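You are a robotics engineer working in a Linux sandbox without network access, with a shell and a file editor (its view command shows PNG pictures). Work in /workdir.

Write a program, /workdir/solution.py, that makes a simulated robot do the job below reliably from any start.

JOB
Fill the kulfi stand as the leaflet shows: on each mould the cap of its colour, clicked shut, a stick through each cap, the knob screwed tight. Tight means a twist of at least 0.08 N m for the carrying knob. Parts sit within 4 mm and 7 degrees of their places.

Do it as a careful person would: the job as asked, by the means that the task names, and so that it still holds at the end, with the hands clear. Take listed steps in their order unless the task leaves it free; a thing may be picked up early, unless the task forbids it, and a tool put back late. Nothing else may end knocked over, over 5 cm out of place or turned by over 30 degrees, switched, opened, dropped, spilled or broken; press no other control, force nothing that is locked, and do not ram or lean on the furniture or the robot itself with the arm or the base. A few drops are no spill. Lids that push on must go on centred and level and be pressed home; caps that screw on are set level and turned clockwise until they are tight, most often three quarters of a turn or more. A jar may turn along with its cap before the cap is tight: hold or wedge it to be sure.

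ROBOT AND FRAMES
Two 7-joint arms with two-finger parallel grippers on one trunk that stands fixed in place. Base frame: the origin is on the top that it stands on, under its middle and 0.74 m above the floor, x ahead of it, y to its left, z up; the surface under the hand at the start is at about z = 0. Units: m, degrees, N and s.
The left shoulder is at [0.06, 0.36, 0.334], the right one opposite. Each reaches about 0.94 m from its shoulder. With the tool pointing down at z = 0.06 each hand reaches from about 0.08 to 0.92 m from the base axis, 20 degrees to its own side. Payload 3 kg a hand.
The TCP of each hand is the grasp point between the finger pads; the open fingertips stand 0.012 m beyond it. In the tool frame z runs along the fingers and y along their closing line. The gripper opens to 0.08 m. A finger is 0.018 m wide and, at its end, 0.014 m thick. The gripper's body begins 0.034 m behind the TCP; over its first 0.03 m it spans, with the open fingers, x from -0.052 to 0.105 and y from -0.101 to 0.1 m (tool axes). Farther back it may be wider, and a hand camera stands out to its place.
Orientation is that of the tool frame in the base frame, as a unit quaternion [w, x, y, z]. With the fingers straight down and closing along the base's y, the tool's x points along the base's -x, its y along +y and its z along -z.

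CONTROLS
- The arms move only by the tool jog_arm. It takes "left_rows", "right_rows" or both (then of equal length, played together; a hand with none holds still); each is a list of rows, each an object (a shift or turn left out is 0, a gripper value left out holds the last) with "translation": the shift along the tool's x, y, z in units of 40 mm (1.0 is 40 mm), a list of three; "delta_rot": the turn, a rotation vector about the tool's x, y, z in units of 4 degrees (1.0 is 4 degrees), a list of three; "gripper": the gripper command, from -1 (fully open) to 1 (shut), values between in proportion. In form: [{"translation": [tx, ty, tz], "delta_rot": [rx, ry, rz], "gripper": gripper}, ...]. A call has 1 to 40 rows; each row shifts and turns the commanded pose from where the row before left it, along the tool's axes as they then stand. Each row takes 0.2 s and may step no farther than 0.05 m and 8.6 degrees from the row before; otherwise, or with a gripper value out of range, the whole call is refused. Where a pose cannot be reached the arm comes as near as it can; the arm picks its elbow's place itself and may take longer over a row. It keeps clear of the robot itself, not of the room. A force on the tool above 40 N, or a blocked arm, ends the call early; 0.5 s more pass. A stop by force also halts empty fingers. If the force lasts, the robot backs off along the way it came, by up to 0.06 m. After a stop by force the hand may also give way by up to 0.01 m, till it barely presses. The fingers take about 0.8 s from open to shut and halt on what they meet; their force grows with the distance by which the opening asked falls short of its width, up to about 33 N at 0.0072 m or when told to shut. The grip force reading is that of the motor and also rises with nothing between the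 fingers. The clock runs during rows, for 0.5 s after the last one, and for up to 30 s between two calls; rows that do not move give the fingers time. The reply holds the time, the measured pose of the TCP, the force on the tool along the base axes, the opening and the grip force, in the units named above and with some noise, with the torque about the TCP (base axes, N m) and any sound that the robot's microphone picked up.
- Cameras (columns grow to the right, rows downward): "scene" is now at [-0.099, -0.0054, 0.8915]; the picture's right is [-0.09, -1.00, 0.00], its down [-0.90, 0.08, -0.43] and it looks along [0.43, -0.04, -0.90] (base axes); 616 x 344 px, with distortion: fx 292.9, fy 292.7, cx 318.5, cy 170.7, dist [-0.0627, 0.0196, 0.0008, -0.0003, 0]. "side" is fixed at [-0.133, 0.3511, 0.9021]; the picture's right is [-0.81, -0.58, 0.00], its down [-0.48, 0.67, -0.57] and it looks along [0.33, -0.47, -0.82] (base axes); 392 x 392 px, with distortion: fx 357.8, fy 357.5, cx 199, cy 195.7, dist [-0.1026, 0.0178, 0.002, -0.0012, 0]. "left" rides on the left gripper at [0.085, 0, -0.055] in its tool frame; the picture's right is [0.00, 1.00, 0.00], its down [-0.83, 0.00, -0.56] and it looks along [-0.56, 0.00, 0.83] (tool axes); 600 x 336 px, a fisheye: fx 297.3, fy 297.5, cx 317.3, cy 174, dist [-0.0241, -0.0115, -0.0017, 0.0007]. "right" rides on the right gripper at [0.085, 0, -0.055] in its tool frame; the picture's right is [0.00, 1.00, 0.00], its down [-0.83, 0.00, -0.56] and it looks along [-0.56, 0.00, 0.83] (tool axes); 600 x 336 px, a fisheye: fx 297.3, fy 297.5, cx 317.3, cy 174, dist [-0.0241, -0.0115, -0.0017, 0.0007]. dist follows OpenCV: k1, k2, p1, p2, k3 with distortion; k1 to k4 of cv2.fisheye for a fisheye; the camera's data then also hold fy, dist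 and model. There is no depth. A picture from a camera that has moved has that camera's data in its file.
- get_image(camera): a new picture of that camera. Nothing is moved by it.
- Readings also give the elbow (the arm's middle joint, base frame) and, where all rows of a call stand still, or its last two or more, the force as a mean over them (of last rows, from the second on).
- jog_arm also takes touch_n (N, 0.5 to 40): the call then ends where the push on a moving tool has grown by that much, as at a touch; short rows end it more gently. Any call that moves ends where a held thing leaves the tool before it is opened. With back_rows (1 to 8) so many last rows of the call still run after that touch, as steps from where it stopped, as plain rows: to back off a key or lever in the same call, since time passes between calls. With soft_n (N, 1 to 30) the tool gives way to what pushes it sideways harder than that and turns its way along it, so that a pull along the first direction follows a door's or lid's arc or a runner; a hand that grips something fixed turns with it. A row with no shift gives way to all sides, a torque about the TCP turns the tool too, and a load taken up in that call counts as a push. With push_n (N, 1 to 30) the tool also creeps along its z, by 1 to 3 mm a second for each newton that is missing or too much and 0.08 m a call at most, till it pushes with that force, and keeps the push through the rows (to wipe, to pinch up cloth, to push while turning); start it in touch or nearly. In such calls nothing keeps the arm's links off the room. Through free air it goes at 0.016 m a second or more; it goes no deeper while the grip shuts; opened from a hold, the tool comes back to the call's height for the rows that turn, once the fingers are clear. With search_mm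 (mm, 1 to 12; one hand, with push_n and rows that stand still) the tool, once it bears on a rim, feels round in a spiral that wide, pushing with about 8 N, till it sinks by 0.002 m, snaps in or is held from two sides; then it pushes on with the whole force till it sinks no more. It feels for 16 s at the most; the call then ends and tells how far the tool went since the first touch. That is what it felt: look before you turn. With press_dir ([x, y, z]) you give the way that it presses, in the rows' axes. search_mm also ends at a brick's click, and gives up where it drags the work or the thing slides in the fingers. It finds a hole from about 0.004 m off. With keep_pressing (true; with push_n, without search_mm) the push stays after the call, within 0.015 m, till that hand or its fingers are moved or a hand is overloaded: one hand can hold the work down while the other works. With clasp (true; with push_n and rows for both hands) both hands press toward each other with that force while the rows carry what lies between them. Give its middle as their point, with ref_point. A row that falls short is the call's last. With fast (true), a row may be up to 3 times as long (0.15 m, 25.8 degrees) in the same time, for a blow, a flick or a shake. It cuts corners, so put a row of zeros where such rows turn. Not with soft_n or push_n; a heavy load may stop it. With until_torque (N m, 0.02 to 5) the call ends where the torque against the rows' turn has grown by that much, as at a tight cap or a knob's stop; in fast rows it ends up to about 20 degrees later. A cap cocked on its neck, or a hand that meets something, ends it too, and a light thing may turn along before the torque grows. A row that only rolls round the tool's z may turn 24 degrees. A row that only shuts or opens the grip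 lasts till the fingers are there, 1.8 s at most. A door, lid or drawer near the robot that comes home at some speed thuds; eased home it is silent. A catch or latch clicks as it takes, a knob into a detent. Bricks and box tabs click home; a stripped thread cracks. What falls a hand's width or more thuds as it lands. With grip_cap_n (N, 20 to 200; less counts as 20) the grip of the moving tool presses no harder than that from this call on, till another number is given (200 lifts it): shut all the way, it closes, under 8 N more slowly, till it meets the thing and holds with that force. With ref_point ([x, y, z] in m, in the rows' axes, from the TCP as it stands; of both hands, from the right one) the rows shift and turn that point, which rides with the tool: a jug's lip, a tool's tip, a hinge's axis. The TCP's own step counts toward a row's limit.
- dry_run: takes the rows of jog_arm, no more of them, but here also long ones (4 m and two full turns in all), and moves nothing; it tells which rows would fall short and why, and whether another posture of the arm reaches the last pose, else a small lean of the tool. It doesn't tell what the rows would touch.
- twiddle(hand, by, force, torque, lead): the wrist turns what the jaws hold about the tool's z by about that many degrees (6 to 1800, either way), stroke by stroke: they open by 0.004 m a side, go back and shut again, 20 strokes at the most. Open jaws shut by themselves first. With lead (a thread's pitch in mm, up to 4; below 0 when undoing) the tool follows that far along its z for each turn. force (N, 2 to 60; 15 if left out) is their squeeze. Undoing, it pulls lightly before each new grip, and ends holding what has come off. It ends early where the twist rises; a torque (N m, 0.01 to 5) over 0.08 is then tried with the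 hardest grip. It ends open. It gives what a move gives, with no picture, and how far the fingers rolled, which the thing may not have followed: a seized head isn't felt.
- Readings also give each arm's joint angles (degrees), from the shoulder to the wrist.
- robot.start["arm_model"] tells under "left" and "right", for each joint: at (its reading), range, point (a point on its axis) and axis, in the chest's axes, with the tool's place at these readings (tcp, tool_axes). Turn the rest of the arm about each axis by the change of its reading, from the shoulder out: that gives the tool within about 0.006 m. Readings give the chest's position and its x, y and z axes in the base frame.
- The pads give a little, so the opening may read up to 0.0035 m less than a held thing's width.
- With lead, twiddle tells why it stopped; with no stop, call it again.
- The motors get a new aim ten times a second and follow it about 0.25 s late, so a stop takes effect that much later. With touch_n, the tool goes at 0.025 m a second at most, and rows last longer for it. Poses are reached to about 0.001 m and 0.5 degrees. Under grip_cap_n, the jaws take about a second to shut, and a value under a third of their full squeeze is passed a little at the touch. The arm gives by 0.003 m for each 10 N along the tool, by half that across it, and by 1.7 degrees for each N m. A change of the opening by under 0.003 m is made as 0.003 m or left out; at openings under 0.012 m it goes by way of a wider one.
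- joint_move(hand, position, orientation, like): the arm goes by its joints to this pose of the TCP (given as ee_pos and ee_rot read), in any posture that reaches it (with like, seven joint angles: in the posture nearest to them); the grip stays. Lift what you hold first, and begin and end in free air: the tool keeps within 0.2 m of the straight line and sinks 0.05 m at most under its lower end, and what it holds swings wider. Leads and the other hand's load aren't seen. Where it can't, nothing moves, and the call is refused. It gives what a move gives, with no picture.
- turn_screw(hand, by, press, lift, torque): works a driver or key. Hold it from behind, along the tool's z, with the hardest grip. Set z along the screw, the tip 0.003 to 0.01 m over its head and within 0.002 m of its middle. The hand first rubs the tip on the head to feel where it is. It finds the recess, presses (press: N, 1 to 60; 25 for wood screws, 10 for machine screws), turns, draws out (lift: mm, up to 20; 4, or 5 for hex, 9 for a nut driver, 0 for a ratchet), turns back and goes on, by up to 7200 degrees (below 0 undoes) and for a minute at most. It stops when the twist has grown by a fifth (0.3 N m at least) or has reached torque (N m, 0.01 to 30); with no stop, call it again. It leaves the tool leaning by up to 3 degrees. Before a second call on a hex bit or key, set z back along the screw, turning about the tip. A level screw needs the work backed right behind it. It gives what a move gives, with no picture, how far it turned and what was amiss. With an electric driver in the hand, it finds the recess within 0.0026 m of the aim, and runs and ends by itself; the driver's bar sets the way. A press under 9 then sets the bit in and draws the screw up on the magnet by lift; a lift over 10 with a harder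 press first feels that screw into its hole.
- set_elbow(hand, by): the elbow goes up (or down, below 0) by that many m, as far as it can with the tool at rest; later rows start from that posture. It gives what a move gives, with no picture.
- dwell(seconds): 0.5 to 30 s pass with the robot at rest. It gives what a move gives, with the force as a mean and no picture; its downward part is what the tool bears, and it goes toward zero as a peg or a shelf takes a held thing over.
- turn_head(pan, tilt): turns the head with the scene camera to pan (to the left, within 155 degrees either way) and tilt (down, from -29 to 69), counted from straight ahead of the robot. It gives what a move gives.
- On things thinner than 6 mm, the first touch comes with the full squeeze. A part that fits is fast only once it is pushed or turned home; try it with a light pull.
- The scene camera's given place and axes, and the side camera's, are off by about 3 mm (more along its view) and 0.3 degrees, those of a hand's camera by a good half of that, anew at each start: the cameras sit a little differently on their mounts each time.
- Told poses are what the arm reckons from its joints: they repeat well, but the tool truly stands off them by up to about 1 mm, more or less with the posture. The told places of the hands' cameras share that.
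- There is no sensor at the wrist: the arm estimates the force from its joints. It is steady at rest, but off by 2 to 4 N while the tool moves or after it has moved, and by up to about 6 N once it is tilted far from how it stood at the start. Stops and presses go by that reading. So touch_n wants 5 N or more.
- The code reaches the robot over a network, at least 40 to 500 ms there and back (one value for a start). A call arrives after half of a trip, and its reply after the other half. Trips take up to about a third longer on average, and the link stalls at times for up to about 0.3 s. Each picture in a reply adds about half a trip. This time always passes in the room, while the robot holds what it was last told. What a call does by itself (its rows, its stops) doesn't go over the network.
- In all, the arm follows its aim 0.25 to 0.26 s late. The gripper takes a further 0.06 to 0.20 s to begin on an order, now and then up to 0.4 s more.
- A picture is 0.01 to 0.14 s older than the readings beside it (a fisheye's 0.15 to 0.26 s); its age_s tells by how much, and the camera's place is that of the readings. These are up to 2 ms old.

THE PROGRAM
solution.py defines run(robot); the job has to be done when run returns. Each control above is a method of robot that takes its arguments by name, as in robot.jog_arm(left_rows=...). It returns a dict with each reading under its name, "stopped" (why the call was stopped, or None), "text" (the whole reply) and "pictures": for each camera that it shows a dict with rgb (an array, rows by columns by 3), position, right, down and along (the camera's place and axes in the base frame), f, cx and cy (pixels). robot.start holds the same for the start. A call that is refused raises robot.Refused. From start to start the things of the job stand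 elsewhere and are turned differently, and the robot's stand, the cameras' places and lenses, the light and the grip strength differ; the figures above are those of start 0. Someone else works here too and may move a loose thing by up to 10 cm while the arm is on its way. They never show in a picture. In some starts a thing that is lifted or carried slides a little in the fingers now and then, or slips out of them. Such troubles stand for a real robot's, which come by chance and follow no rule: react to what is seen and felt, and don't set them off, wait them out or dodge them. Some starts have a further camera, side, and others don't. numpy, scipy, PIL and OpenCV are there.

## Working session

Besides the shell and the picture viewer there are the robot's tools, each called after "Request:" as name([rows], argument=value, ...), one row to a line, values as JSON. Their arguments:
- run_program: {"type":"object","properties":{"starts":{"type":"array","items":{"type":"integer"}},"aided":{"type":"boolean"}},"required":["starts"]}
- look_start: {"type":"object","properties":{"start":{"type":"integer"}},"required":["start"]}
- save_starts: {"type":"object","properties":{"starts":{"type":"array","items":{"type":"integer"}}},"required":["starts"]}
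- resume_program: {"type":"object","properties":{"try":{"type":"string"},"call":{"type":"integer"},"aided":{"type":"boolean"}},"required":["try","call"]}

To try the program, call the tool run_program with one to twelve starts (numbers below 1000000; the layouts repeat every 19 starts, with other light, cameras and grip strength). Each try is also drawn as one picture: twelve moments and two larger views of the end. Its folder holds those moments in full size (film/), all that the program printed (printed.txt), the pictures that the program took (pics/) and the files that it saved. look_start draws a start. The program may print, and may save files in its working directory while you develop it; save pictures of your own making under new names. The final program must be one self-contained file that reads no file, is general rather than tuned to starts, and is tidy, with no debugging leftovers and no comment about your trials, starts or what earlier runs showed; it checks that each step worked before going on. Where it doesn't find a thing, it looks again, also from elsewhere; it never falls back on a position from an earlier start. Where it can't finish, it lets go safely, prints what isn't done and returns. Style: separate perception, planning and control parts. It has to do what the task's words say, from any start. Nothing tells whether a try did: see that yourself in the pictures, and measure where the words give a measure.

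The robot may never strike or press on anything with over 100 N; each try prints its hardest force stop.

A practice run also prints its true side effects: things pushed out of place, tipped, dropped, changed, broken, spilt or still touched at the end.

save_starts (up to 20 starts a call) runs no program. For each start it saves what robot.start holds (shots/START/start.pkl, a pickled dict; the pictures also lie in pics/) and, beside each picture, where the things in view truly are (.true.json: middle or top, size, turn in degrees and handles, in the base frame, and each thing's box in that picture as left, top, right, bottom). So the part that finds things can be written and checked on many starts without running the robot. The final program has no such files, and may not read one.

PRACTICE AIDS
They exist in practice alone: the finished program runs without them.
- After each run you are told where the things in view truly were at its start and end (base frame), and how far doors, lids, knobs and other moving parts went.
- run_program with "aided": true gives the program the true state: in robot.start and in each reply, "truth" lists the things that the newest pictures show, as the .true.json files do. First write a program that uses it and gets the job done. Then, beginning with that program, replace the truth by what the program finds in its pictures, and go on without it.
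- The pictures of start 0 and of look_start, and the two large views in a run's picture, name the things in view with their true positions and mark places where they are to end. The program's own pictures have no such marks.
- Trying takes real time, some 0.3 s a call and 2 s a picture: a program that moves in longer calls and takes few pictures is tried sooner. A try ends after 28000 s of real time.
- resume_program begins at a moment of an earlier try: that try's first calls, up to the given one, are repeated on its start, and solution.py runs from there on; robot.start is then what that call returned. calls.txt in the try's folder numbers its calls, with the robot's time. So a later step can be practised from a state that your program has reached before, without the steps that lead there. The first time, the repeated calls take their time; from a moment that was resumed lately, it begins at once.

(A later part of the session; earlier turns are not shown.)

Request:
run_program(starts=[1,4,8,10,14,17], aided=true)

```text
start 1: the program ran to its end; ended at 574 s after 304 calls; force stops 0; side effects: none; picture: runs/052_start1/film.png
truly, at the start (base frame, m): kulfi stand middle [0.401, 0.002, 0.074], turned -172.0 degrees; mango mould middle [0.303, 0.215, 0.048], turned -90.0 degrees; bamboo stick middle [0.453, -0.205, 0.074], turned -95.0 degrees; pista mould middle [0.443, 0.375, 0.048], turned -90.0 degrees; bamboo stick middle [0.449, -0.255, 0.074], turned -95.0 degrees; rose mould middle [0.378, 0.285, 0.048], turned -90.0 degrees; bamboo stick middle [0.444, -0.305, 0.074], turned -95.0 degrees; malai mould middle [0.401, 0.177, 0.048], turned 103.0 degrees; bamboo stick middle [0.44, -0.355, 0.074], turned -95.0 degrees; jamun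 mould middle [0.162, 0.248, 0.044], turned -23.0 degrees; bamboo stick middle [0.435, -0.405, 0.074], turned -95.0 degrees; yellow mould cap middle [0.346, -0.276, 0.016], turned -95.0 degrees; green mould cap middle [0.256, -0.274, 0.016], turned -95.0 degrees; pink mould cap middle [0.359, -0.192, 0.016], turned -95.0 degrees; white mould cap middle [0.269, -0.189, 0.016], turned -95.0 degrees; purple mould cap middle [0.254, -0.359, 0.016], turned -95.0 degrees
truly, at the end (base frame, m): kulfi stand middle [0.401, 0.002, 0.074], turned -172.0 degrees; mango mould middle [0.338, 0.014, 0.056], turned -100.0 degrees; bamboo stick middle [0.453, -0.205, 0.074], turned -95.0 degrees; pista mould middle [0.371, -0.055, 0.056], turned -123.0 degrees; bamboo stick middle [0.449, -0.255, 0.074], turned -95.0 degrees; rose mould middle [0.446, -0.044, 0.056], turned -91.0 degrees; bamboo stick middle [0.444, -0.305, 0.074], turned -95.0 degrees; malai mould middle [0.458, 0.03, 0.056], turned 99.0 degrees; bamboo stick middle [0.44, -0.355, 0.074], turned -95.0 degrees; jamun mould middle [0.392, 0.065, 0.056], turned -19.0 degrees; bamboo stick middle [0.435, -0.405, 0.074], turned -95.0 degrees; yellow mould cap middle [0.346, -0.276, 0.016], turned -95.0 degrees; green mould cap middle [0.256, -0.274, 0.016], turned -95.0 degrees; pink mould cap middle [0.359, -0.192, 0.016], turned -95.0 degrees; white mould cap middle [0.269, -0.189, 0.016], turned -95.0 degrees; purple mould cap middle [0.254, -0.359, 0.016], turned -95.0 degrees
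yellow mould: the mould is not between the fingers; looking again
green mould: the mould is not between the fingers; looking again
purple mould: jog_arm was refused: row 1 steps farther than a row can; nothing moved; looking again

start 4: the program ran to its end; ended at 560 s after 313 calls; force stops 0; side effects: none; picture: runs/052_start4/film.png
truly, at the start (base frame, m): kulfi stand middle [0.422, 0.033, 0.074], turned -87.0 degrees; mango mould middle [0.287, 0.214, 0.048], turned -91.0 degrees; bamboo stick middle [0.454, -0.173, 0.074], turned -88.0 degrees; pista mould middle [0.43, 0.371, 0.048], turned -91.0 degrees; bamboo stick middle [0.456, -0.223, 0.074], turned -88.0 degrees; rose mould middle [0.363, 0.283, 0.048], turned -91.0 degrees; bamboo stick middle [0.458, -0.273, 0.074], turned -88.0 degrees; malai mould middle [0.471, 0.219, 0.048], turned -145.0 degrees; bamboo stick middle [0.46, -0.323, 0.074], turned -88.0 degrees; jamun mould middle [0.241, 0.395, 0.048], turned 15.0 degrees; bamboo stick middle [0.462, -0.373, 0.074], turned -88.0 degrees; yellow mould cap middle [0.357, -0.257, 0.016], turned -88.0 degrees; green mould cap middle [0.268, -0.266, 0.016], turned -88.0 degrees; pink mould cap middle [0.359, -0.172, 0.016], turned -88.0 degrees; white mould cap middle [0.269, -0.181, 0.016], turned -88.0 degrees; purple mould cap middle [0.276, -0.351, 0.016], turned -88.0 degrees
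truly, at the end (base frame, m): kulfi stand middle [0.421, 0.032, 0.074], turned -86.0 degrees; mango mould middle [0.357, 0.029, 0.056], turned -122.0 degrees; bamboo stick middle [0.454, -0.173, 0.074], turned -88.0 degrees; pista mould middle [0.406, -0.03, 0.056], turned -111.0 degrees; bamboo stick middle [0.456, -0.223, 0.074], turned -88.0 degrees; rose mould middle [0.475, -0.002, 0.056], turned -130.0 degrees; bamboo stick middle [0.458, -0.273, 0.074], turned -88.0 degrees; malai mould middle [0.471, 0.074, 0.056], turned -155.0 degrees; bamboo stick middle [0.46, -0.323, 0.074], turned -88.0 degrees; jamun mould middle [0.398, 0.093, 0.056], turned 133.0 degrees; bamboo stick middle [0.462, -0.373, 0.074], turned -88.0 degrees; yellow mould cap middle [0.357, -0.257, 0.016], turned -88.0 degrees; green mould cap middle [0.268, -0.266, 0.016], turned -88.0 degrees; pink mould cap middle [0.359, -0.172, 0.016], turned -88.0 degrees; white mould cap middle [0.269, -0.181, 0.016], turned -88.0 degrees; purple mould cap middle [0.276, -0.351, 0.016], turned -88.0 degrees
yellow mould: the mould is not between the fingers; looking again
pink mould: there is no way to carry the mould; looking again
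purple mould: the mould is not between the fingers; looking again

start 8: the program ran to its end; ended at 1283 s after 643 calls; force stops 1, the hardest at 46 N; side effects: none; picture: runs/052_start8/film.png
truly, at the start (base frame, m): kulfi stand middle [0.405, -0.061, 0.074], turned -94.0 degrees; mango mould middle [0.303, 0.165, 0.048], turned -90.0 degrees; bamboo stick middle [0.443, -0.25, 0.074], turned -86.0 degrees; pista mould middle [0.443, 0.325, 0.048], turned -90.0 degrees; bamboo stick middle [0.446, -0.3, 0.074], turned -86.0 degrees; rose mould middle [0.378, 0.235, 0.048], turned -90.0 degrees; bamboo stick middle [0.45, -0.349, 0.074], turned -86.0 degrees; malai mould middle [0.46, 0.137, 0.048], turned 14.0 degrees; bamboo stick middle [0.453, -0.399, 0.074], turned -86.0 degrees; jamun mould middle [0.179, 0.206, 0.044], turned -78.0 degrees; bamboo stick middle [0.457, -0.449, 0.074], turned -86.0 degrees; yellow mould cap middle [0.349, -0.336, 0.016], turned -86.0 degrees; green mould cap middle [0.259, -0.348, 0.016], turned -86.0 degrees; pink mould cap middle [0.348, -0.251, 0.016], turned -86.0 degrees; white mould cap middle [0.258, -0.263, 0.016], turned -86.0 degrees; purple mould cap middle [0.27, -0.432, 0.016], turned -86.0 degrees
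truly, at the end (base frame, m): kulfi stand middle [0.367, -0.028, 0.074], turned -96.0 degrees; mango mould middle [0.303, -0.022, 0.056], turned -49.0 degrees; bamboo stick middle [0.443, -0.25, 0.074], turned -86.0 degrees; pista mould middle [0.341, -0.086, 0.056], turned -22.0 degrees; bamboo stick middle [0.446, -0.3, 0.074], turned -86.0 degrees; rose mould middle [0.536, -0.153, 0.017], turned -164.0 degrees; bamboo stick middle [0.45, -0.349, 0.074], turned -86.0 degrees; malai mould middle [0.422, 0.004, 0.056], turned 11.0 degrees; bamboo stick middle [0.453, -0.399, 0.074], turned -86.0 degrees; jamun mould middle [0.353, 0.035, 0.056], turned 39.0 degrees; bamboo stick middle [0.457, -0.449, 0.074], turned -86.0 degrees; yellow mould cap middle [0.349, -0.336, 0.016], turned -86.0 degrees; green mould cap middle [0.259, -0.348, 0.016], turned -86.0 degrees; pink mould cap middle [0.348, -0.251, 0.016], turned -86.0 degrees; white mould cap middle [0.258, -0.263, 0.016], turned -86.0 degrees; purple mould cap middle [0.27, -0.432, 0.016], turned -86.0 degrees
yellow mould: there is no way to carry the mould; looking again
green mould: the mould is not between the fingers; looking again
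green mould: the mould is not to be seen; looking again
pink mould: the left hand was stopped: stopped in row 12 (left hand): the held thing left the tool; the commanded pose is now the measured one; looking again
pink mould: the mould is not to be seen; looking again
pink mould: there is no way to take the pink mould; looking again
white mould: the mould is not between the fingers; looking again
pink mould: there is no way to take the pink mould; looking again
pink mould: there is no way to take the pink mould; looking again
pink mould: there is no way to take the pink mould; looking again
pink mould: there is no way to take the pink mould; looking again
pink mould: there is no way to take the pink mould; looking again
pink mould: there is no way to take the pink mould; looking again
Not done: pink mould (there is no way to take the pink mould)

start 10: the program ran to its end; ended at 1334 s after 584 calls; force stops 0; side effects: none; picture: runs/052_start10/film.png
truly, at the start (base frame, m): kulfi stand middle [0.34, 0.108, 0.074], turned -16.0 degrees; mango mould middle [0.253, 0.315, 0.048], turned -90.0 degrees; bamboo stick middle [0.405, -0.086, 0.074], turned -89.0 degrees; pista mould middle [0.393, 0.475, 0.048], turned -90.0 degrees; bamboo stick middle [0.406, -0.136, 0.074], turned -89.0 degrees; rose mould middle [0.328, 0.385, 0.048], turned -90.0 degrees; bamboo stick middle [0.407, -0.186, 0.074], turned -89.0 degrees; malai mould middle [0.451, 0.319, 0.048], turned -77.0 degrees; bamboo stick middle [0.408, -0.236, 0.074], turned -89.0 degrees; jamun mould middle [0.271, 0.413, 0.048], turned 95.0 degrees; bamboo stick middle [0.409, -0.286, 0.074], turned -89.0 degrees; yellow mould cap middle [0.306, -0.168, 0.016], turned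 -89.0 degrees; green mould cap middle [0.217, -0.175, 0.016], turned -89.0 degrees; pink mould cap middle [0.31, -0.083, 0.016], turned -89.0 degrees; white mould cap middle [0.22, -0.09, 0.016], turned -89.0 degrees; purple mould cap middle [0.223, -0.259, 0.016], turned -89.0 degrees
truly, at the end (base frame, m): kulfi stand middle [0.339, 0.109, 0.074], turned -15.0 degrees; mango mould middle [0.275, 0.105, 0.056], turned 63.0 degrees; bamboo stick middle [0.405, -0.086, 0.074], turned -89.0 degrees; pista mould middle [0.322, 0.046, 0.056], turned -102.0 degrees; bamboo stick middle [0.406, -0.136, 0.074], turned -89.0 degrees; rose mould middle [0.394, 0.074, 0.056], turned -26.0 degrees; bamboo stick middle [0.407, -0.186, 0.074], turned -89.0 degrees; malai mould middle [0.389, 0.149, 0.056], turned 115.0 degrees; bamboo stick middle [0.408, -0.236, 0.074], turned -89.0 degrees; jamun mould middle [0.316, 0.168, 0.056], turned -114.0 degrees; bamboo stick middle [0.409, -0.286, 0.074], turned -89.0 degrees; yellow mould cap middle [0.306, -0.168, 0.016], turned -89.0 degrees; green mould cap middle [0.217, -0.175, 0.016], turned -89.0 degrees; pink mould cap middle [0.31, -0.083, 0.016], turned -89.0 degrees; white mould cap middle [0.22, -0.09, 0.016], turned -89.0 degrees; purple mould cap middle [0.223, -0.259, 0.016], turned -89.0 degrees
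pink mould: the mould is not between the fingers; looking again
pink mould: there is no way to take the pink mould; looking again
pink mould: the mould is not to be seen; looking again
white mould: the mould is not between the fingers; looking again
white mould: the fingers met something beside the white mould; looking again
white mould: there is no way to take the white mould; looking again
purple mould: the mould is not between the fingers; looking again

start 14: the program ran to its end; ended at 1014 s after 482 calls; force stops 0; side effects: none; picture: runs/052_start14/film.png
truly, at the start (base frame, m): kulfi stand middle [0.334, -0.091, 0.074], turned -5.0 degrees; mango mould middle [0.292, 0.123, 0.048], turned -88.0 degrees; bamboo stick middle [0.416, -0.276, 0.074], turned -85.0 degrees; pista mould middle [0.425, 0.288, 0.048], turned -88.0 degrees; bamboo stick middle [0.421, -0.326, 0.074], turned -85.0 degrees; rose mould middle [0.364, 0.196, 0.048], turned -88.0 degrees; bamboo stick middle [0.425, -0.376, 0.074], turned -85.0 degrees; malai mould middle [0.439, 0.085, 0.048], turned -115.0 degrees; bamboo stick middle [0.43, -0.426, 0.074], turned -85.0 degrees; jamun mould middle [0.231, 0.268, 0.048], turned 18.0 degrees; bamboo stick middle [0.435, -0.475, 0.074], turned -85.0 degrees; yellow mould cap middle [0.324, -0.365, 0.016], turned -85.0 degrees; green mould cap middle [0.235, -0.379, 0.016], turned -85.0 degrees; pink mould cap middle [0.321, -0.28, 0.016], turned -85.0 degrees; white mould cap middle [0.232, -0.294, 0.016], turned -85.0 degrees; purple mould cap middle [0.248, -0.463, 0.016], turned -85.0 degrees
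truly, at the end (base frame, m): kulfi stand middle [0.334, -0.091, 0.074], turned -5.0 degrees; mango mould middle [0.27, -0.105, 0.056], turned -101.0 degrees; bamboo stick middle [0.416, -0.276, 0.074], turned -85.0 degrees; pista mould middle [0.328, -0.156, 0.056], turned 175.0 degrees; bamboo stick middle [0.421, -0.326, 0.074], turned -85.0 degrees; rose mould middle [0.393, -0.117, 0.056], turned -100.0 degrees; bamboo stick middle [0.425, -0.376, 0.074], turned -85.0 degrees; malai mould middle [0.51, 0.094, 0.026], turned -166.0 degrees; bamboo stick middle [0.43, -0.426, 0.074], turned -85.0 degrees; jamun mould middle [0.301, -0.035, 0.056], turned 6.0 degrees; bamboo stick middle [0.435, -0.475, 0.074], turned -85.0 degrees; yellow mould cap middle [0.324, -0.365, 0.016], turned -85.0 degrees; green mould cap middle [0.235, -0.379, 0.016], turned -85.0 degrees; pink mould cap middle [0.321, -0.28, 0.016], turned -85.0 degrees; white mould cap middle [0.232, -0.294, 0.016], turned -85.0 degrees; purple mould cap middle [0.248, -0.463, 0.016], turned -85.0 degrees
yellow mould: jog_arm was refused: row 1 steps farther than a row can; nothing moved; looking again
white mould: the mould is not between the fingers; looking again
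white mould: there is no way to take the white mould; looking again
white mould: there is no way to take the white mould; looking again
purple mould: there is no way to carry the mould; looking again
white mould: there is no way to take the white mould; looking again
white mould: there is no way to take the white mould; looking again
white mould: there is no way to take the white mould; looking again
white mould: there is no way to take the white mould; looking again
white mould: there is no way to take the white mould; looking again
white mould: there is no way to take the white mould; looking again
Not done: white mould (there is no way to take the white mould)

start 17: the program ran to its end; ended at 897 s after 445 calls; force stops 0; side effects: none; picture: runs/052_start17/film.png
truly, at the start (base frame, m): kulfi stand middle [0.352, 0.0, 0.074], turned -110.0 degrees; mango mould middle [0.3, 0.218, 0.048], turned -89.0 degrees; bamboo stick middle [0.437, -0.202, 0.074], turned -88.0 degrees; pista mould middle [0.437, 0.381, 0.048], turned -89.0 degrees; bamboo stick middle [0.439, -0.252, 0.074], turned -88.0 degrees; rose mould middle [0.373, 0.29, 0.048], turned -89.0 degrees; bamboo stick middle [0.441, -0.302, 0.074], turned -88.0 degrees; malai mould middle [0.401, 0.184, 0.048], turned -39.0 degrees; bamboo stick middle [0.443, -0.351, 0.074], turned -88.0 degrees; jamun mould middle [0.247, 0.351, 0.048], turned 179.0 degrees; bamboo stick middle [0.445, -0.401, 0.074], turned -88.0 degrees; yellow mould cap middle [0.34, -0.286, 0.016], turned -88.0 degrees; green mould cap middle [0.251, -0.294, 0.016], turned -88.0 degrees; pink mould cap middle [0.342, -0.2, 0.016], turned -88.0 degrees; white mould cap middle [0.252, -0.209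, 0.016], turned -88.0 degrees; purple mould cap middle [0.259, -0.379, 0.016], turned -88.0 degrees
truly, at the end (base frame, m): kulfi stand middle [0.352, 0.0, 0.074], turned -110.0 degrees; mango mould middle [0.292, 0.022, 0.056], turned 57.0 degrees; bamboo stick middle [0.437, -0.202, 0.074], turned -88.0 degrees; pista mould middle [0.312, -0.05, 0.056], turned -94.0 degrees; bamboo stick middle [0.439, -0.252, 0.074], turned -88.0 degrees; rose mould middle [0.388, -0.053, 0.056], turned -165.0 degrees; bamboo stick middle [0.441, -0.302, 0.074], turned -88.0 degrees; malai mould middle [0.414, 0.018, 0.056], turned -43.0 degrees; bamboo stick middle [0.443, -0.351, 0.074], turned -88.0 degrees; jamun mould middle [0.354, 0.065, 0.056], turned 73.0 degrees; bamboo stick middle [0.445, -0.401, 0.074], turned -88.0 degrees; yellow mould cap middle [0.34, -0.286, 0.016], turned -88.0 degrees; green mould cap middle [0.251, -0.294, 0.016], turned -88.0 degrees; pink mould cap middle [0.342, -0.2, 0.016], turned -88.0 degrees; white mould cap middle [0.252, -0.209, 0.016], turned -88.0 degrees; purple mould cap middle [0.259, -0.379, 0.016], turned -88.0 degrees
yellow mould: the mould is not between the fingers; looking again
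pink mould: the mould is not between the fingers; looking again
purple mould: the mould is not between the fingers; looking again
```

```bash
cd /workdir && grep -n -B7 -A2 'REFUSED jog' runs/052_start1/trace.txt runs/052_start14/trace.txt | cut -c1-210; for s in 8 14 10; do echo "--- $s"; grep -n -E '!!|DROP|survey:|stopped in' runs/052_start$s/trace.txt | sed -E 's/bamboo-stick\[[^]]*\]//g; s/[a-z]*-(cap|knob)\[[^]]*\]//g; s/Stand\(centre=array//; s/np.float64//; s/  */ /g' | cut -c1-250 | uniq -f1 | head -40; done
```

```text
runs/052_start1/trace.txt-283-231 t434.9 r jog t_rows=2 ouch_n=7.0 [0.1603 0.2491 0.0805] [165.2 -14. ] F[1.8 2.3 0.5] w0.0642 q[33,47,47,111,-30,38,-71]  
runs/052_start1/trace.txt-284-232 t436.8 r jog t_rows=1 [0.1604 0.249  0.0807] [165.2 -14. ] F[1.8 2.5 0.7] w0.0421 q[33,47,47,111,-30,38,-71]  
runs/052_start1/trace.txt-285-233 t438.0 r jog t_rows=2 [0.162  0.2483 0.121 ] [165.2 -13.9] F[ 1.3  0.6 -2.2] w0.0421 q[30,43,51,112,-27,42,-72]  
runs/052_start1/trace.txt-286-234 t439.3 r jog t_rows=3 [0.2094 0.1963 0.1205] [165.2 -14. ] F[ 1.5  2.9 -0.2] w0.0421 q[19,38,54,120,-26,40,-78]  
runs/052_start1/trace.txt-287-235 t440.5 r jog t_rows=2 [0.2099 0.1963 0.1806] [165.2 -14. ] F[ 1.8  2.1 -1.1] w0.0421 q[14,33,61,120,-20,46,-80]  
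runs/052_start1/trace.txt-288-DROP purple from [  0.21    0.196   0.181 165.173 -14.024]
runs/052_start1/trace.txt-289-!! jog_arm was refused: row 1 steps farther than a row can; nothing moved
runs/052_start1/trace.txt:290:REFUSED jog_arm jog_arm was refused: row 1 steps farther than a row can; nothing moved
runs/052_start1/trace.txt-291-236 t442.1 r jog t_rows=3 [0.2096 0.1961 0.2644] [165.2 -13.9] F[ 0.5  1.1 -1.4] w0.0421 q[5,26,71,117,-13,55,-83]  
runs/052_start1/trace.txt-292-237 t444.6 r jog t_rows=7 [0.384  0.3062 0.2641] [143.9 -13.9] F[0.7 0.7 0.1] w0.0421 q[29,48,48,74,-22,68,-71]  
--
runs/052_start14/trace.txt-33-   picture 9 yellow-mould sight<grasp
runs/052_start14/trace.txt-34-      fit track_part n1 r10 support 0.52 foot [0.2922 0.1225 0.004 ] moved [-0.2  0.7  0. ] turn [0. 0. 0.]
runs/052_start14/trace.txt-35-39 t58.0 r jog t_rows=2 ouch_n=7.0 [0.292  0.1226 0.0829] [14.9 -0.1] F[1.6 0.4 0.9] w0.0641 q[48,24,15,130,-13,28,58]  
runs/052_start14/trace.txt-36-40 t59.8 r jog t_rows=1 [0.2921 0.1225 0.083 ] [14.9 -0.1] F[1.5 0.4 1.2] w0.0414 q[48,24,15,130,-13,28,58]  
runs/052_start14/trace.txt-37-41 t61.2 r jog t_rows=4 [0.2918 0.1226 0.1842] [14.9 -0.1] F[ 0.2  2.4 -1.2] w0.0414 q[45,11,19,130,-6,40,53]  
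runs/052_start14/trace.txt-38-DROP yellow from [ 0.292  0.123  0.184 14.947 -0.099]
runs/052_start14/trace.txt-39-!! jog_arm was refused: row 1 steps farther than a row can; nothing moved
runs/052_start14/trace.txt:40:REFUSED jog_arm jog_arm was refused: row 1 steps farther than a row can; nothing moved
runs/052_start14/trace.txt-41-42 t62.7 r jog t_rows=3 [0.2918 0.1221 0.2637] [14.9  0. ] F[-0.6  0.6 -1.7] w0.0414 q[44,3,20,126,-1,51,50]  
runs/052_start14/trace.txt-42-43 t65.1 r jog t_rows=7 [0.4826 0.1932 0.2637] [-0.1 -0.1] F[0.  0.6 0.5] w0.0414 q[42,30,13,87,-7,64,57]  
--- 8
14:!! joint_move was refused: it found no way there; nothing moved
24: survey: ([ 0.404, -0.062]), angle=(176.0)) yellow-mould[0.302 0.164] pink-mould[0.376 0.234] white-mould[0.46 0.136] green-mould[0.442 0.324] purple-mould[0.18 0.204] 
38:!! there is no way to carry the mould
49:47 t72.9 r jog t_rows=8 ouch_n=7.0 [0.4728 0.2337 0.0827] [-0.1 0.1] F[-0.4 0.3 0. ] w0.0423 q[56,49,-1,82,1,49,55] ["stopped in row 8 (right hand): the force on the tool changed by as much as was asked; the commanded pose now lies on the row's li
68: survey: ([ 0.406, -0.062]), angle=(176.0)) pink-mould[0.378 0.234] white-mould[0.46 0.136] green-mould[0.442 0.324] purple-mould[0.18 0.206] yellow-mould[0.472 0.234] 
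114:97 t146.8 l jog t_rows=3 ouch_n=7.0 [ 0.3394 -0.0559 0.0909] [-3.9 -0.2] F[-0.4 2.1 1.7] w0.0409 q[48,18,8,137,-6,25,56] ["stopped in row 3 (left hand): the force on the tool changed by as much as was asked; the commanded pose now lies on the row
135:DROP green from [ 0.444 0.325 0.264 60.257 -0.157]
137:!! the mould is not between the fingers
155: survey: ([ 0.404, -0.062]), angle=(176.0)) white-mould[0.46 0.136] pink-mould[0.376 0.234] purple-mould[0.18 0.204] 
164:!! the mould is not to be seen
180: survey: ([ 0.404, -0.062]), angle=(176.0)) white-mould[0.46 0.136] pink-mould[0.378 0.234] purple-mould[0.18 0.204] green-mould[0.444 0.354]T79B24
212:187 t330.0 l jog t_rows=7 ouch_n=7.0 [0.2613 0.1603 0.0254] [-179.8 -17.1] F[1. 0.9 1.3] w0.0423 q[59,13,-11,163,44,22,-175] ["stopped in row 7 (left hand): the force on the tool changed by as much as was asked; the commanded pose now lies on the
276:237 t426.5 l jog t_rows=8 ouch_n=7.0 [ 0.3821 -0.1211 0.0916] [55.1 4. ] F[-0.8 0.5 0.4] w0.0417 q[72,28,-16,121,21,32,95] ["stopped in row 8 (left hand): the force on the tool changed by as much as was asked; the commanded pose now lies on the r
297:255 t458.2 l jog t_rows=12 [ 0.4535 -0.1042 0.2645] [139.7 0.1] F[-0.9 -0.6 0. ] w0.0223 q[51,14,-2,110,0,56,-171] ['heard: thud','stopped in row 12 (left hand): the held thing left the tool; the commanded pose is now the measured one']
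298:!! the left hand was stopped: stopped in row 12 (left hand): the held thing left the tool; the commanded pose is now the measured one
316: survey: ([ 0.404, -0.062]), angle=(176.0)) white-mould[0.46 0.136] purple-mould[0.18 0.206] 
325:!! the mould is not to be seen
341: survey: ([ 0.404, -0.062]), angle=(176.0)) white-mould[0.46 0.136] purple-mould[0.18 0.206] pink-mould[ 0.539 -0.197]T84B93
368:!! there is no way to take the pink mould
384: survey: ([ 0.372, -0.034]), angle=(175.0)) white-mould[0.46 0.134] purple-mould[0.18 0.206] 
397:356 t672.5 l jog t_rows=8 ouch_n=7.0 [ 0.4006 -0.0577 0.1462] [-150. 0.1] F[-0.6 -2. 0.8] w0.0188 q[50,15,0,130,0,35,-99] ["stopped in row 8 (left hand): the force on the tool changed by as much as was asked; the commanded pose now lies on the ro
398:357 t674.0 l jog t_rows=4 [ 0.3996 -0.0562 0.1453] [-149.9 0.1] F[-2. 0.2 1.4] w0.0115 q[50,15,1,130,0,35,-99] ['stops so far: 1,the hardest at 46 N','stopped in row 4 (left hand): the force on the tool passed its limit at 46 N (the readings are 
419:DROP white from [ 0.459 0.137 0.174 -145.196 0.109]
422:!! the mould is not between the fingers
439: survey: ([ 0.4 , -0.056]), angle=(176.0)) purple-mould[0.18 0.206] white-mould[0.46 0.138] pink-mould[ 0.539 -0.197]T83B93
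484:425 t799.2 r jog t_rows=3 ouch_n=7.0 [ 0.4559 -0.0241 0.0914] [-147.8 -0.6] F[-0.3 0.3 0.5] w0.0419 q[42,20,-1,133,1,28,-173] ['stops so far: 1,the hardest at 46 N',"stopped in row 3 (right hand): the force on the tool changed by as much as was a
538:459 t855.0 r jog t_rows=3 ouch_n=7.0 [0.3866 0.0074 0.0909] [-77.3 -0.2] F[-0.3 0.5 0.8] w0.0423 q[-32,73,80,132,-84,72,-186] ['stops so far: 1,the hardest at 46 N',"stopped in row 3 (right hand): the force on the tool changed by as much as was a
578:!! there is no way to take the pink mould
594: survey: ([ 0.366, -0.028]), angle=(174.0)) pink-mould[ 0.54 -0.197]T84B94
603:!! there is no way to take the pink mould
619: survey: ([ 0.366, -0.028]), angle=(174.0)) pink-mould[ 0.542 -0.197]T83B96
628:!! there is no way to take the pink mould
644: survey: ([ 0.366, -0.028]), angle=(174.0)) pink-mould[ 0.535 -0.196]T88B90
653:!! there is no way to take the pink mould
669: survey: ([ 0.366, -0.028]), angle=(174.0)) pink-mould[ 0.539 -0.197]T85B93
678:!! there is no way to take the pink mould
694: survey: ([ 0.366, -0.028]), angle=(174.0)) pink-mould[ 0.542 -0.197]T83B96
703:!! there is no way to take the pink mould
719: survey: ([ 0.366, -0.028]), angle=(174.0)) pink-mould[ 0.535 -0.196]T89B91
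--- 14
14:!! joint_move was refused: it found no way there; nothing moved
24: survey: ([ 0.332, -0.092]), angle=(192.0)) yellow-mould[0.292 0.122] white-mould[0.44 0.084] pink-mould[0.364 0.196] green-mould[0.424 0.288] purple-mould[0.23 0.268] 
38:DROP yellow from [ 0.292 0.123 0.184 14.947 -0.099]
39:!! jog_arm was refused: row 1 steps farther than a row can; nothing moved
52:48 t77.5 r jog t_rows=8 ouch_n=7.0 [0.4804 0.1943 0.0833] [-0.1 -0.6] F[0.4 0.5 1.6] w0.0414 q[44,44,10,92,-11,45,59] ["stopped in row 8 (right hand): the force on the tool changed by as much as was asked; the commanded pose now lies on the row's 
72: survey: ([ 0.332, -0.092]), angle=(192.0)) pink-mould[0.364 0.196] white-mould[0.44 0.084] green-mould[0.426 0.288] purple-mould[0.23 0.268] yellow-mould[0.48 0.194] 
118:99 t158.8 l jog t_rows=3 ouch_n=7.0 [ 0.2702 -0.1055 0.0907] [11.9 -0.1] F[-2.1 0.8 0.9] w0.0421 q[58,19,7,135,-6,26,82] ["stopped in row 3 (left hand): the force on the tool changed by as much as was asked; the commanded pose now lies on the row
161:127 t210.4 l jog t_rows=8 ouch_n=7.0 [ 0.3278 -0.1554 0.0935] [97.1 0.3] F[-0.9 0. 0.4] w0.041 q[26,33,36,119,-32,37,-179] ["stopped in row 8 (left hand): the force on the tool changed by as much as was asked; the commanded pose now lies on the r
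212:158 t260.0 l jog t_rows=8 ouch_n=7.0 [ 0.3926 -0.1172 0.0904] [156.9 0.4] F[-0.6 0.3 0.5] w0.041 q[57,27,-1,120,1,32,-148] ["stopped in row 8 (left hand): the force on the tool changed by as much as was asked; the commanded pose now lies on the r
233:DROP white from [ 0.438 0.085 0.174 -135.078 0.212]
236:!! the mould is not between the fingers
254: survey: ([ 0.332, -0.092]), angle=(192.0)) purple-mould[0.23 0.268] white-mould[0.488 0.13 ]T77B-59
263:!! there is no way to take the white mould
279: survey: ([ 0.332, -0.092]), angle=(192.0)) purple-mould[0.23 0.268] white-mould[0.489 0.131]T77B-60
288:!! there is no way to take the white mould
304: survey: ([ 0.332, -0.092]), angle=(192.0)) purple-mould[0.23 0.268] white-mould[0.497 0.128]T69B-65
318:!! there is no way to carry the mould
329:269 t505.7 r jog t_rows=8 ouch_n=7.0 [0.4733 0.2242 0.0829] [143.9 -0.3] F[-1. 1. 0.4] w0.0414 q[32,52,29,84,-28,52,-74] ["stopped in row 8 (right hand): the force on the tool changed by as much as was asked; the commanded pose now lies on the ro
348: survey: ([ 0.332, -0.092]), angle=(192.0)) purple-mould[0.472 0.224] white-mould[0.488 0.131]T77B-60
384:315 t596.1 l jog t_rows=8 ouch_n=7.0 [ 0.2993 -0.0345 0.0959] [-59.9 -0.6] F[-1.6 -1.4 -0.8] w0.0421 q[52,12,6,145,-3,22,1] ["stopped in row 8 (left hand): the force on the tool changed by as much as was asked; the commanded pose now lies on the 
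400:!! there is no way to take the white mould
416: survey: ([ 0.332, -0.092]), angle=(192.0)) white-mould[0.489 0.131]T77B-60
425:!! there is no way to take the white mould
441: survey: ([ 0.332, -0.092]), angle=(192.0)) white-mould[0.497 0.128]T69B-66
450:!! there is no way to take the white mould
466: survey: ([ 0.332, -0.092]), angle=(192.0)) white-mould[0.487 0.13 ]T77B-59
475:!! there is no way to take the white mould
491: survey: ([ 0.332, -0.092]), angle=(192.0)) white-mould[0.489 0.131]T77B-60
500:!! there is no way to take the white mould
516: survey: ([ 0.332, -0.092]), angle=(192.0)) white-mould[0.489 0.13 ]T82B-58
525:!! there is no way to take the white mould
541: survey: ([ 0.332, -0.092]), angle=(192.0)) white-mould[0.488 0.13 ]T77B-60
--- 10
15:!! joint_move was refused: it found no way there; nothing moved
25: survey: ([0.338, 0.106]), angle=(182.0)) yellow-mould[0.25 0.314] pink-mould[0.326 0.384] white-mould[0.45 0.318] purple-mould[0.268 0.412] green-mould[0.392 0.474] 
63:55 t92.0 r jog t_rows=2 ouch_n=7.0 [0.2749 0.1057 0.0911] [ 2.3 -0.5] F[-0.9 0.5 0.9] w0.0422 q[19,27,43,133,-37,32,89] ["stopped in row 2 (right hand): the force on the tool changed by as much as was asked; the commanded pose now lies on the row'
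111:88 t151.5 l jog t_rows=3 ouch_n=7.0 [0.3215 0.0455 0.0916] [61.8 0.2] F[0.4 0.4 1.5] w0.0411 q[44,7,6,154,-2,18,114] ["stopped in row 3 (left hand): the force on the tool changed by as much as was asked; the commanded pose now lies on the row's l
139:DROP lean pink r 0.129
142:!! the mould is not between the fingers
160: survey: ([0.338, 0.106]), angle=(182.0)) white-mould[0.45 0.318] purple-mould[0.27 0.412] pink-mould[0.312 0.228]T85B-6
170:!! joint_move was refused: it found no way there; nothing moved
192:!! there is no way to take the pink mould
209: survey: ([0.326, 0.066]), angle=(182.0)) white-mould[0.448 0.318] purple-mould[0.27 0.412] 
218:!! the mould is not to be seen
234: survey: ([0.326, 0.066]), angle=(182.0)) white-mould[0.448 0.318] purple-mould[0.27 0.412] pink-mould[0.311 0.226]T85B-5
248:DROP white from [ 0.451 0.318 0.264 -129.946 -0.208]
250:!! the mould is not between the fingers
268: survey: ([0.326, 0.066]), angle=(182.0)) purple-mould[0.27 0.414] white-mould[0.497 0.256]T89B-138
287:258 t573.8 l jog t_rows=2 ouch_n=7.0 [0.4425 0.2061 0.0298] [-131.8 14.1] F[-0.4 0.3 -1.4] w0.064 q[25,20,-7,148,-60,12,-54] ["stopped in row 2 (left hand): the force on the tool changed by as much as was asked; the commanded pose now lies on the
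288:!! the fingers met something beside the white mould
307: survey: ([0.326, 0.066]), angle=(182.0)) purple-mould[0.27 0.412] white-mould[0.498 0.256]T90B-138 pink-mould[0.308 0.234]T82B-10
334:!! there is no way to take the white mould
350: survey: ([0.302, 0.084]), angle=(183.0)) purple-mould[0.27 0.412] white-mould[0.499 0.255]T89B-139 pink-mould[0.305 0.226]T84B-4
368:DROP purple from [ 0.271 0.413 0.197 140.051 -13.848]
371:!! the mould is not between the fingers
388: survey: ([0.302, 0.084]), angle=(183.0)) purple-mould[0.268 0.414] white-mould[0.498 0.257]T92B-138 pink-mould[0.307 0.226]T80B-3
390:!! joint_move was refused: it found no way there; nothing moved
446:395 t906.8 r jog t_rows=8 ouch_n=7.0 [0.281 0.1458 0.0937] [-69.4 -20.6] F[-0.8 -1.2 1.1] w0.0411 q[17,51,60,110,-58,75,-185] ["stopped in row 8 (right hand): the force on the tool changed by as much as was asked; the commanded pose now lies on t
549:474 t1093.8 l jog t_rows=3 ouch_n=7.0 [0.3574 0.0499 0.0901] [146.9 2.5] F[-1.1 0.4 0.8] w0.0422 q[47,10,-1,152,-1,16,-166] ["stopped in row 3 (left hand): the force on the tool changed by as much as was asked; the commanded pose now lies on the 
588:503 t1156.3 l jog t_rows=8 ouch_n=7.0 [0.3902 0.2845 0.025 ] [-72.2 13.8] F[-1.6 0.6 -0.1] w0.0425 q[10,16,1,157,-41,19,-21] ["stopped in row 7 (left hand): the force on the tool changed by as much as was asked; the commanded pose now lies on the
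676:572 t1322.1 l jog t_rows=8 ouch_n=7.0 [0.3892 0.1492 0.09 ] [-140.5 -0.9] F[-0.5 -0.6 2.4] w0.0411 q[38,6,-5,157,4,18,-111] ["stopped in row 8 (left hand): the force on the tool changed by as much as was asked; the commanded pose now lies on the 
684:!! joint_move was refused: it found no way there; nothing moved
```

```bash
cd /workdir && sed -n '342,368p;385,404p' runs/052_start8/trace.txt | cut -c1-330; sed -n '554,578p' runs/052_start8/trace.txt | cut -c1-200
```

```text
== pink-mould
304 t560.6 l joi  [ 0.453  -0.1038  0.3102] [-175.1    0. ] F[ 1.   1.9 -0.4] w0.0643 q[45,11,5,107,-1,62,-125] 4.6 
305 t561.8 l jog t_rows=3 [ 0.4532 -0.1037  0.2203] [-175.    0.] F[ 0.4 -0.8  0.4] w0.0643 q[48,17,2,113,-1,50,-125]  
306 t562.7 l jog t_rows=1 [ 0.453  -0.1035  0.2202] [-175.    0.] F[ 0.  -0.7 -0.8] w0.0643 q[48,17,2,113,-1,50,-125]  
   picture 64 pink-mould check_home<finds_at_home
      fit track_stand n14 r10 support 0.42 foot [ 0.4042 -0.0605  0.    ] moved [0.2 1.5 0. ] turn [ 0.   0.  -0.7]
      fit locate n1 r6 support 0.22 foot [ 0.4554 -0.103   0.012 ] moved [ 2.7 -0.8  0. ] turn [0. 0. 0.]
      fit locate n1 r6 support 0.25 foot [ 0.4561 -0.1031  0.014 ] moved [ 3.4 -0.8  0. ] turn [0. 0. 0.]
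309 t576.7 l jog t_rows=3 [ 0.4525 -0.1033  0.31  ] [-175.    0.] F[-0.9 -0.6  0.7] w0.0643 q[47,11,3,107,-1,62,-125]  
310 t578.8 l joi  [ 0.4042 -0.061   0.3101] [-120.    -0.1] F[-0.3 -0.4 -0.4] w0.0643 q[48,0,2,121,0,58,-69] 2.3 
311 t580.0 l jog t_rows=3 [ 0.4044 -0.0607  0.2201] [-120.    -0.1] F[-0.2 -1.3  1. ] w0.0643 q[48,8,3,127,0,45,-69]  
312 t580.9 l jog t_rows=1 [ 0.4039 -0.0607  0.2197] [-120.    -0.1] F[-0.3 -1.7  1. ] w0.0542 q[48,8,3,127,0,45,-69]  
   picture 65 pink-mould move_stand<move_stand_from
      fit track_stand n14 r10 support 0.44 foot [ 0.4041 -0.0601  0.    ] moved [-0.   0.4  0. ] turn [0.  0.  0.2]
315 t586.6 l jog t_rows=3 ouch_n=7.0 [ 0.4042 -0.0602  0.1304] [-120.    -0.1] F[0.  0.9 0.3] w0.0542 q[47,17,3,129,-2,34,-68]  
316 t587.9 l jog t_rows=1 [ 0.4046 -0.0603  0.1301] [-119.9   -0.1] F[1.4 0.  0.4] w0.0118 q[47,18,3,129,-2,34,-68]  
317 t589.5 l jog t_rows=4 [ 0.4043 -0.0592  0.1418] [-120.     0.1] F[ -0.4   0.4 -18.9] w0.0118 q[47,16,4,129,-2,35,-68]  
318 t591.7 l jog t_rows=8 ouch_n=7.0 [ 0.372  -0.0336  0.1418] [-120.     0.1] F[ -0.2  -0.1 -20.3] w0.0118 q[47,11,4,137,-2,32,-67]  
319 t593.0 l jog t_rows=4 [ 0.3715 -0.0333  0.1304] [-120.     0.1] F[  0.7  -1.1 -19.6] w0.0118 q[47,12,4,137,-2,31,-67]  
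320 t594.4 l jog t_rows=1 [ 0.372  -0.0335  0.1307] [-120.     0.4] F[-0.8 -0.3 -0.1] w0.0538 q[47,12,4,137,-2,31,-67]  
321 t595.6 l jog t_rows=3 [ 0.3716 -0.0331  0.2209] [-120.     0.4] F[-1.4  0.3  0.1] w0.0538 q[46,1,5,135,-1,44,-68]  
   picture 66 pink-mould move_stand<move_stand_from
      truth: kulfi stand [0.405, -0.061, 0.074] -> [0.372, -0.034, 0.074] tilt 0 yaw -95.0
      truth: mango mould [0.34, -0.056, 0.056] -> [0.308, -0.028, 0.056] tilt 0 yaw -49.0
      truth: pista mould [0.38, -0.12, 0.056] -> [0.346, -0.093, 0.056] tilt 0 yaw -17.0
      fit track_stand n14 r10 support 0.45 foot [ 0.3714 -0.0334  0.    ] moved [-0.1 -0.1  0. ] turn [ 0.   0.  -0.3]
!! there is no way to take the pink mould
== white-mould
345 t652.2 r joi  [ 0.4854 -0.4754  0.4131] [-12.2  12.3] F[ 0.5  1.1 -0.7] w0.0637 q[16,-15,-34,119,8,87,-7] 0.5 
346 t654.7 r joi  [ 0.2106 -0.7923  0.3854] [-18.3  -7.8] F[-0.4  0.7 -0.1] w0.0637 q[-1,-24,-70,118,1,85,-46] 1.2 
347 t657.5 l joi  [0.2691 0.397  0.5145] [-68. -24.] F[-1.3 -2.4 -1.7] w0.0538 q[2,-64,-18,141,9,100,-71] 1.7 
348 t659.8 l joi  [ 0.3714 -0.0342  0.3099] [-149.9    0. ] F[-0.1 -2.1  0.3] w0.0538 q[50,-6,2,129,0,57,-98] 2.3 
349 t661.0 l jog t_rows=3 [ 0.3716 -0.0341  0.2193] [-150.    0.] F[-1.9  0.1  0.6] w0.0538 q[49,1,3,135,0,44,-98]  
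350 t661.7 l jog t_rows=1 [ 0.3716 -0.034   0.2197] [-150.     0.1] F[-1.9  0.4  0.8] w0.0538 q[49,1,3,135,0,44,-98]  
   picture 73 white-mould move_stand<put_stand_back
      fit track_stand n14 r10 support 0.46 foot [ 0.3717 -0.0333  0.    ] moved [-0.3  0.7  0. ] turn [0.  0.  0.1]
353 t667.4 l jog t_rows=3 ouch_n=7.0 [ 0.3717 -0.0331  0.1295] [-150.    0.] F[ 0.1  0.3 -0.1] w0.0538 q[48,12,3,137,-2,31,-97]  
354 t668.8 l jog t_rows=1 [ 0.3721 -0.0335  0.1295] [-149.9    0.1] F[ 1.1 -1.5 -1.2] w0.0118 q[48,12,3,137,-2,31,-97]  
355 t670.1 l jog t_rows=4 [ 0.372  -0.0324  0.1343] [-150.     0.2] F[  0.   -0.9 -21. ] w0.0118 q[48,12,3,137,-2,31,-97]  
356 t672.5 l jog t_rows=8 ouch_n=7.0 [ 0.4006 -0.0577  0.1462] [-150.     0.1] F[-0.6 -2.   0.8] w0.0188 q[50,15,0,130,0,35,-99]  ["stopped in row 8 (left hand): the force on the tool changed by as much as was asked; the commanded pose now lies on the row's line,as far along as the tool got"]
357 t674.0 l jog t_rows=4 [ 0.3996 -0.0562  0.1453] [-149.9    0.1] F[-2.   0.2  1.4] w0.0115 q[50,15,1,130,0,35,-99]  ['stops so far: 1,the hardest at 46 N','stopped in row 4 (left hand): the force on the tool passed its limit at 46 N (the readings are from after the stop); the commanded pose is now the measured one']
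358 t675.6 l jog t_rows=1 [ 0.3997 -0.0562  0.1454] [-149.9    0.1] F[ 0.  -1.8  0.6] w0.0545 q[50,15,1,130,0,35,-99]  ['stops so far: 1,the hardest at 46 N']
359 t676.8 l jog t_rows=3 [ 0.3996 -0.0568  0.2196] [-149.9    0.1] F[-0.5 -0.8 -0.7] w0.0545 q[49,7,2,128,0,45,-99]  ['stops so far: 1,the hardest at 46 N']
   picture 74 white-mould move_stand<put_stand_back
      truth: kulfi stand [0.372, -0.034, 0.074] -> [0.4, -0.056, 0.074] tilt 0 yaw -95.0
      truth: mango mould [0.308, -0.028, 0.056] -> [0.336, -0.051, 0.056] tilt 0 yaw -49.0
      truth: pista mould [0.346, -0.093, 0.056] -> [0.375, -0.114, 0.056] tilt 0 yaw -22.0
      fit locate n1 r6 support 0.12 foot [ 0.449  -0.0981  0.014 ] moved [ 1.  -0.7  0. ] turn [0. 0. 0.]
471 t880.9 r jog t_rows=3 [ 0.4478 -0.0996  0.31  ] [145.1   0. ] F[ 0.5  0.  -2. ] w0.0643 q[32,-12,2,136,0,57,-111]  ['stops so far: 1,the hardest at 46 N']
472 t883.4 r joi  [ 0.502  -0.4997  0.3868] [62.1 -9.8] F[ 0.1 -0.5 -0.5] w0.0643 q[15,-18,-33,127,0,70,-78] 0.9 ['stops so far: 1,the hardest at 46 N']
473 t885.9 r joi  [ 0.2098 -0.7923  0.3854] [-18.4  -8. ] F[ 1.5  1.4 -1.3] w0.0643 q[-1,-24,-70,118,1,85,-46] 0.8 ['stops so far: 1,the hardest at 46 N']
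474 t888.6 l joi  [0.2698 0.3982 0.5151] [-67.7 -23.9] F[ 0.3 -1.4  0.3] w0.0638 q[2,-64,-18,140,8,100,-71] 1.2 ['stops so far: 1,the hardest at 46 N']
475 t891.3 l joi  [ 0.3997 -0.0556  0.3095] [-150.    0.] F[-0.3 -0.7  1. ] w0.0638 q[46,0,4,123,0,58,-99] 4.2 ['stops so far: 1,the hardest at 46 N']
476 t892.4 l jog t_rows=3 [ 0.3999 -0.0551  0.2201] [-149.9   -0. ] F[ 1.8 -0.2  0.3] w0.0638 q[46,6,5,128,-1,45,-99]  ['stops so far: 1,the hardest at 46 N']
477 t893.4 l jog t_rows=1 [ 0.3995 -0.0551  0.2201] [-149.9   -0. ] F[ 1.9  0.  -0.1] w0.0538 q[46,6,5,128,-1,45,-99]  ['stops so far: 1,the hardest at 46 N']
   picture 96 pink-mould move_stand<move_stand_from
      fit track_stand n16 r10 support 0.42 foot [ 0.3994 -0.0554  0.    ] moved [-0.5 -0.3  0. ] turn [0.  0.  0.2]
480 t899.1 l jog t_rows=3 ouch_n=7.0 [ 0.3992 -0.0552  0.1303] [-149.9    0. ] F[-0.9  0.1  0.6] w0.0538 q[49,16,2,130,-1,33,-98]  ['stops so far: 1,the hardest at 46 N']
481 t900.5 l jog t_rows=1 [ 0.3995 -0.0557  0.1301] [-149.9   -0. ] F[ 1.  -2.   0.3] w0.0118 q[49,17,2,130,-1,33,-98]  ['stops so far: 1,the hardest at 46 N']
482 t901.9 l jog t_rows=4 [ 0.3982 -0.0548  0.1387] [-149.9   -0. ] F[ -0.6   2.7 -24. ] w0.0118 q[48,15,2,130,-1,35,-98]  ['stops so far: 1,the hardest at 46 N']
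483 t904.1 l jog t_rows=8 ouch_n=7.0 [ 0.3672 -0.0278  0.1416] [-149.9   -0. ] F[  1.1  -0.5 -21.5] w0.0118 q[48,10,3,139,-1,32,-98]  ['stops so far: 1,the hardest at 46 N']
484 t905.5 l jog t_rows=4 [ 0.367  -0.0275  0.1304] [-149.9    0. ] F[  0.1  -0.8 -21.3] w0.0118 q[48,11,3,139,-1,30,-97]  ['stops so far: 1,the hardest at 46 N']
485 t906.7 l jog t_rows=1 [ 0.367  -0.028   0.1302] [-149.9   -0.3] F[2.3 0.2 1.2] w0.054 q[48,11,3,139,-1,30,-98]  ['stops so far: 1,the hardest at 46 N']
486 t907.8 l jog t_rows=3 [ 0.3667 -0.0277  0.2208] [-149.9   -0.3] F[ 0.6  0.5 -1.2] w0.054 q[47,0,4,137,0,43,-98]  ['stops so far: 1,the hardest at 46 N']
   picture 97 pink-mould move_stand<move_stand_from
      truth: kulfi stand [0.4, -0.056, 0.074] -> [0.367, -0.028, 0.074] tilt 0 yaw -96.0
      truth: mango mould [0.336, -0.051, 0.056] -> [0.303, -0.022, 0.056] tilt 0 yaw -49.0
      truth: pista mould [0.375, -0.114, 0.056] -> [0.341, -0.086, 0.056] tilt 0 yaw -22.0
      truth: malai mould [0.454, -0.024, 0.056] -> [0.422, 0.004, 0.056] tilt 0 yaw 11.0
      truth: jamun mould [0.385, 0.007, 0.056] -> [0.353, 0.035, 0.056] tilt 0 yaw 39.0
      fit track_stand n16 r10 support 0.44 foot [ 0.3666 -0.0271  0.    ] moved [-0.4  0.4  0. ] turn [ 0.   0.  -0.5]
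!! there is no way to take the pink mould
```

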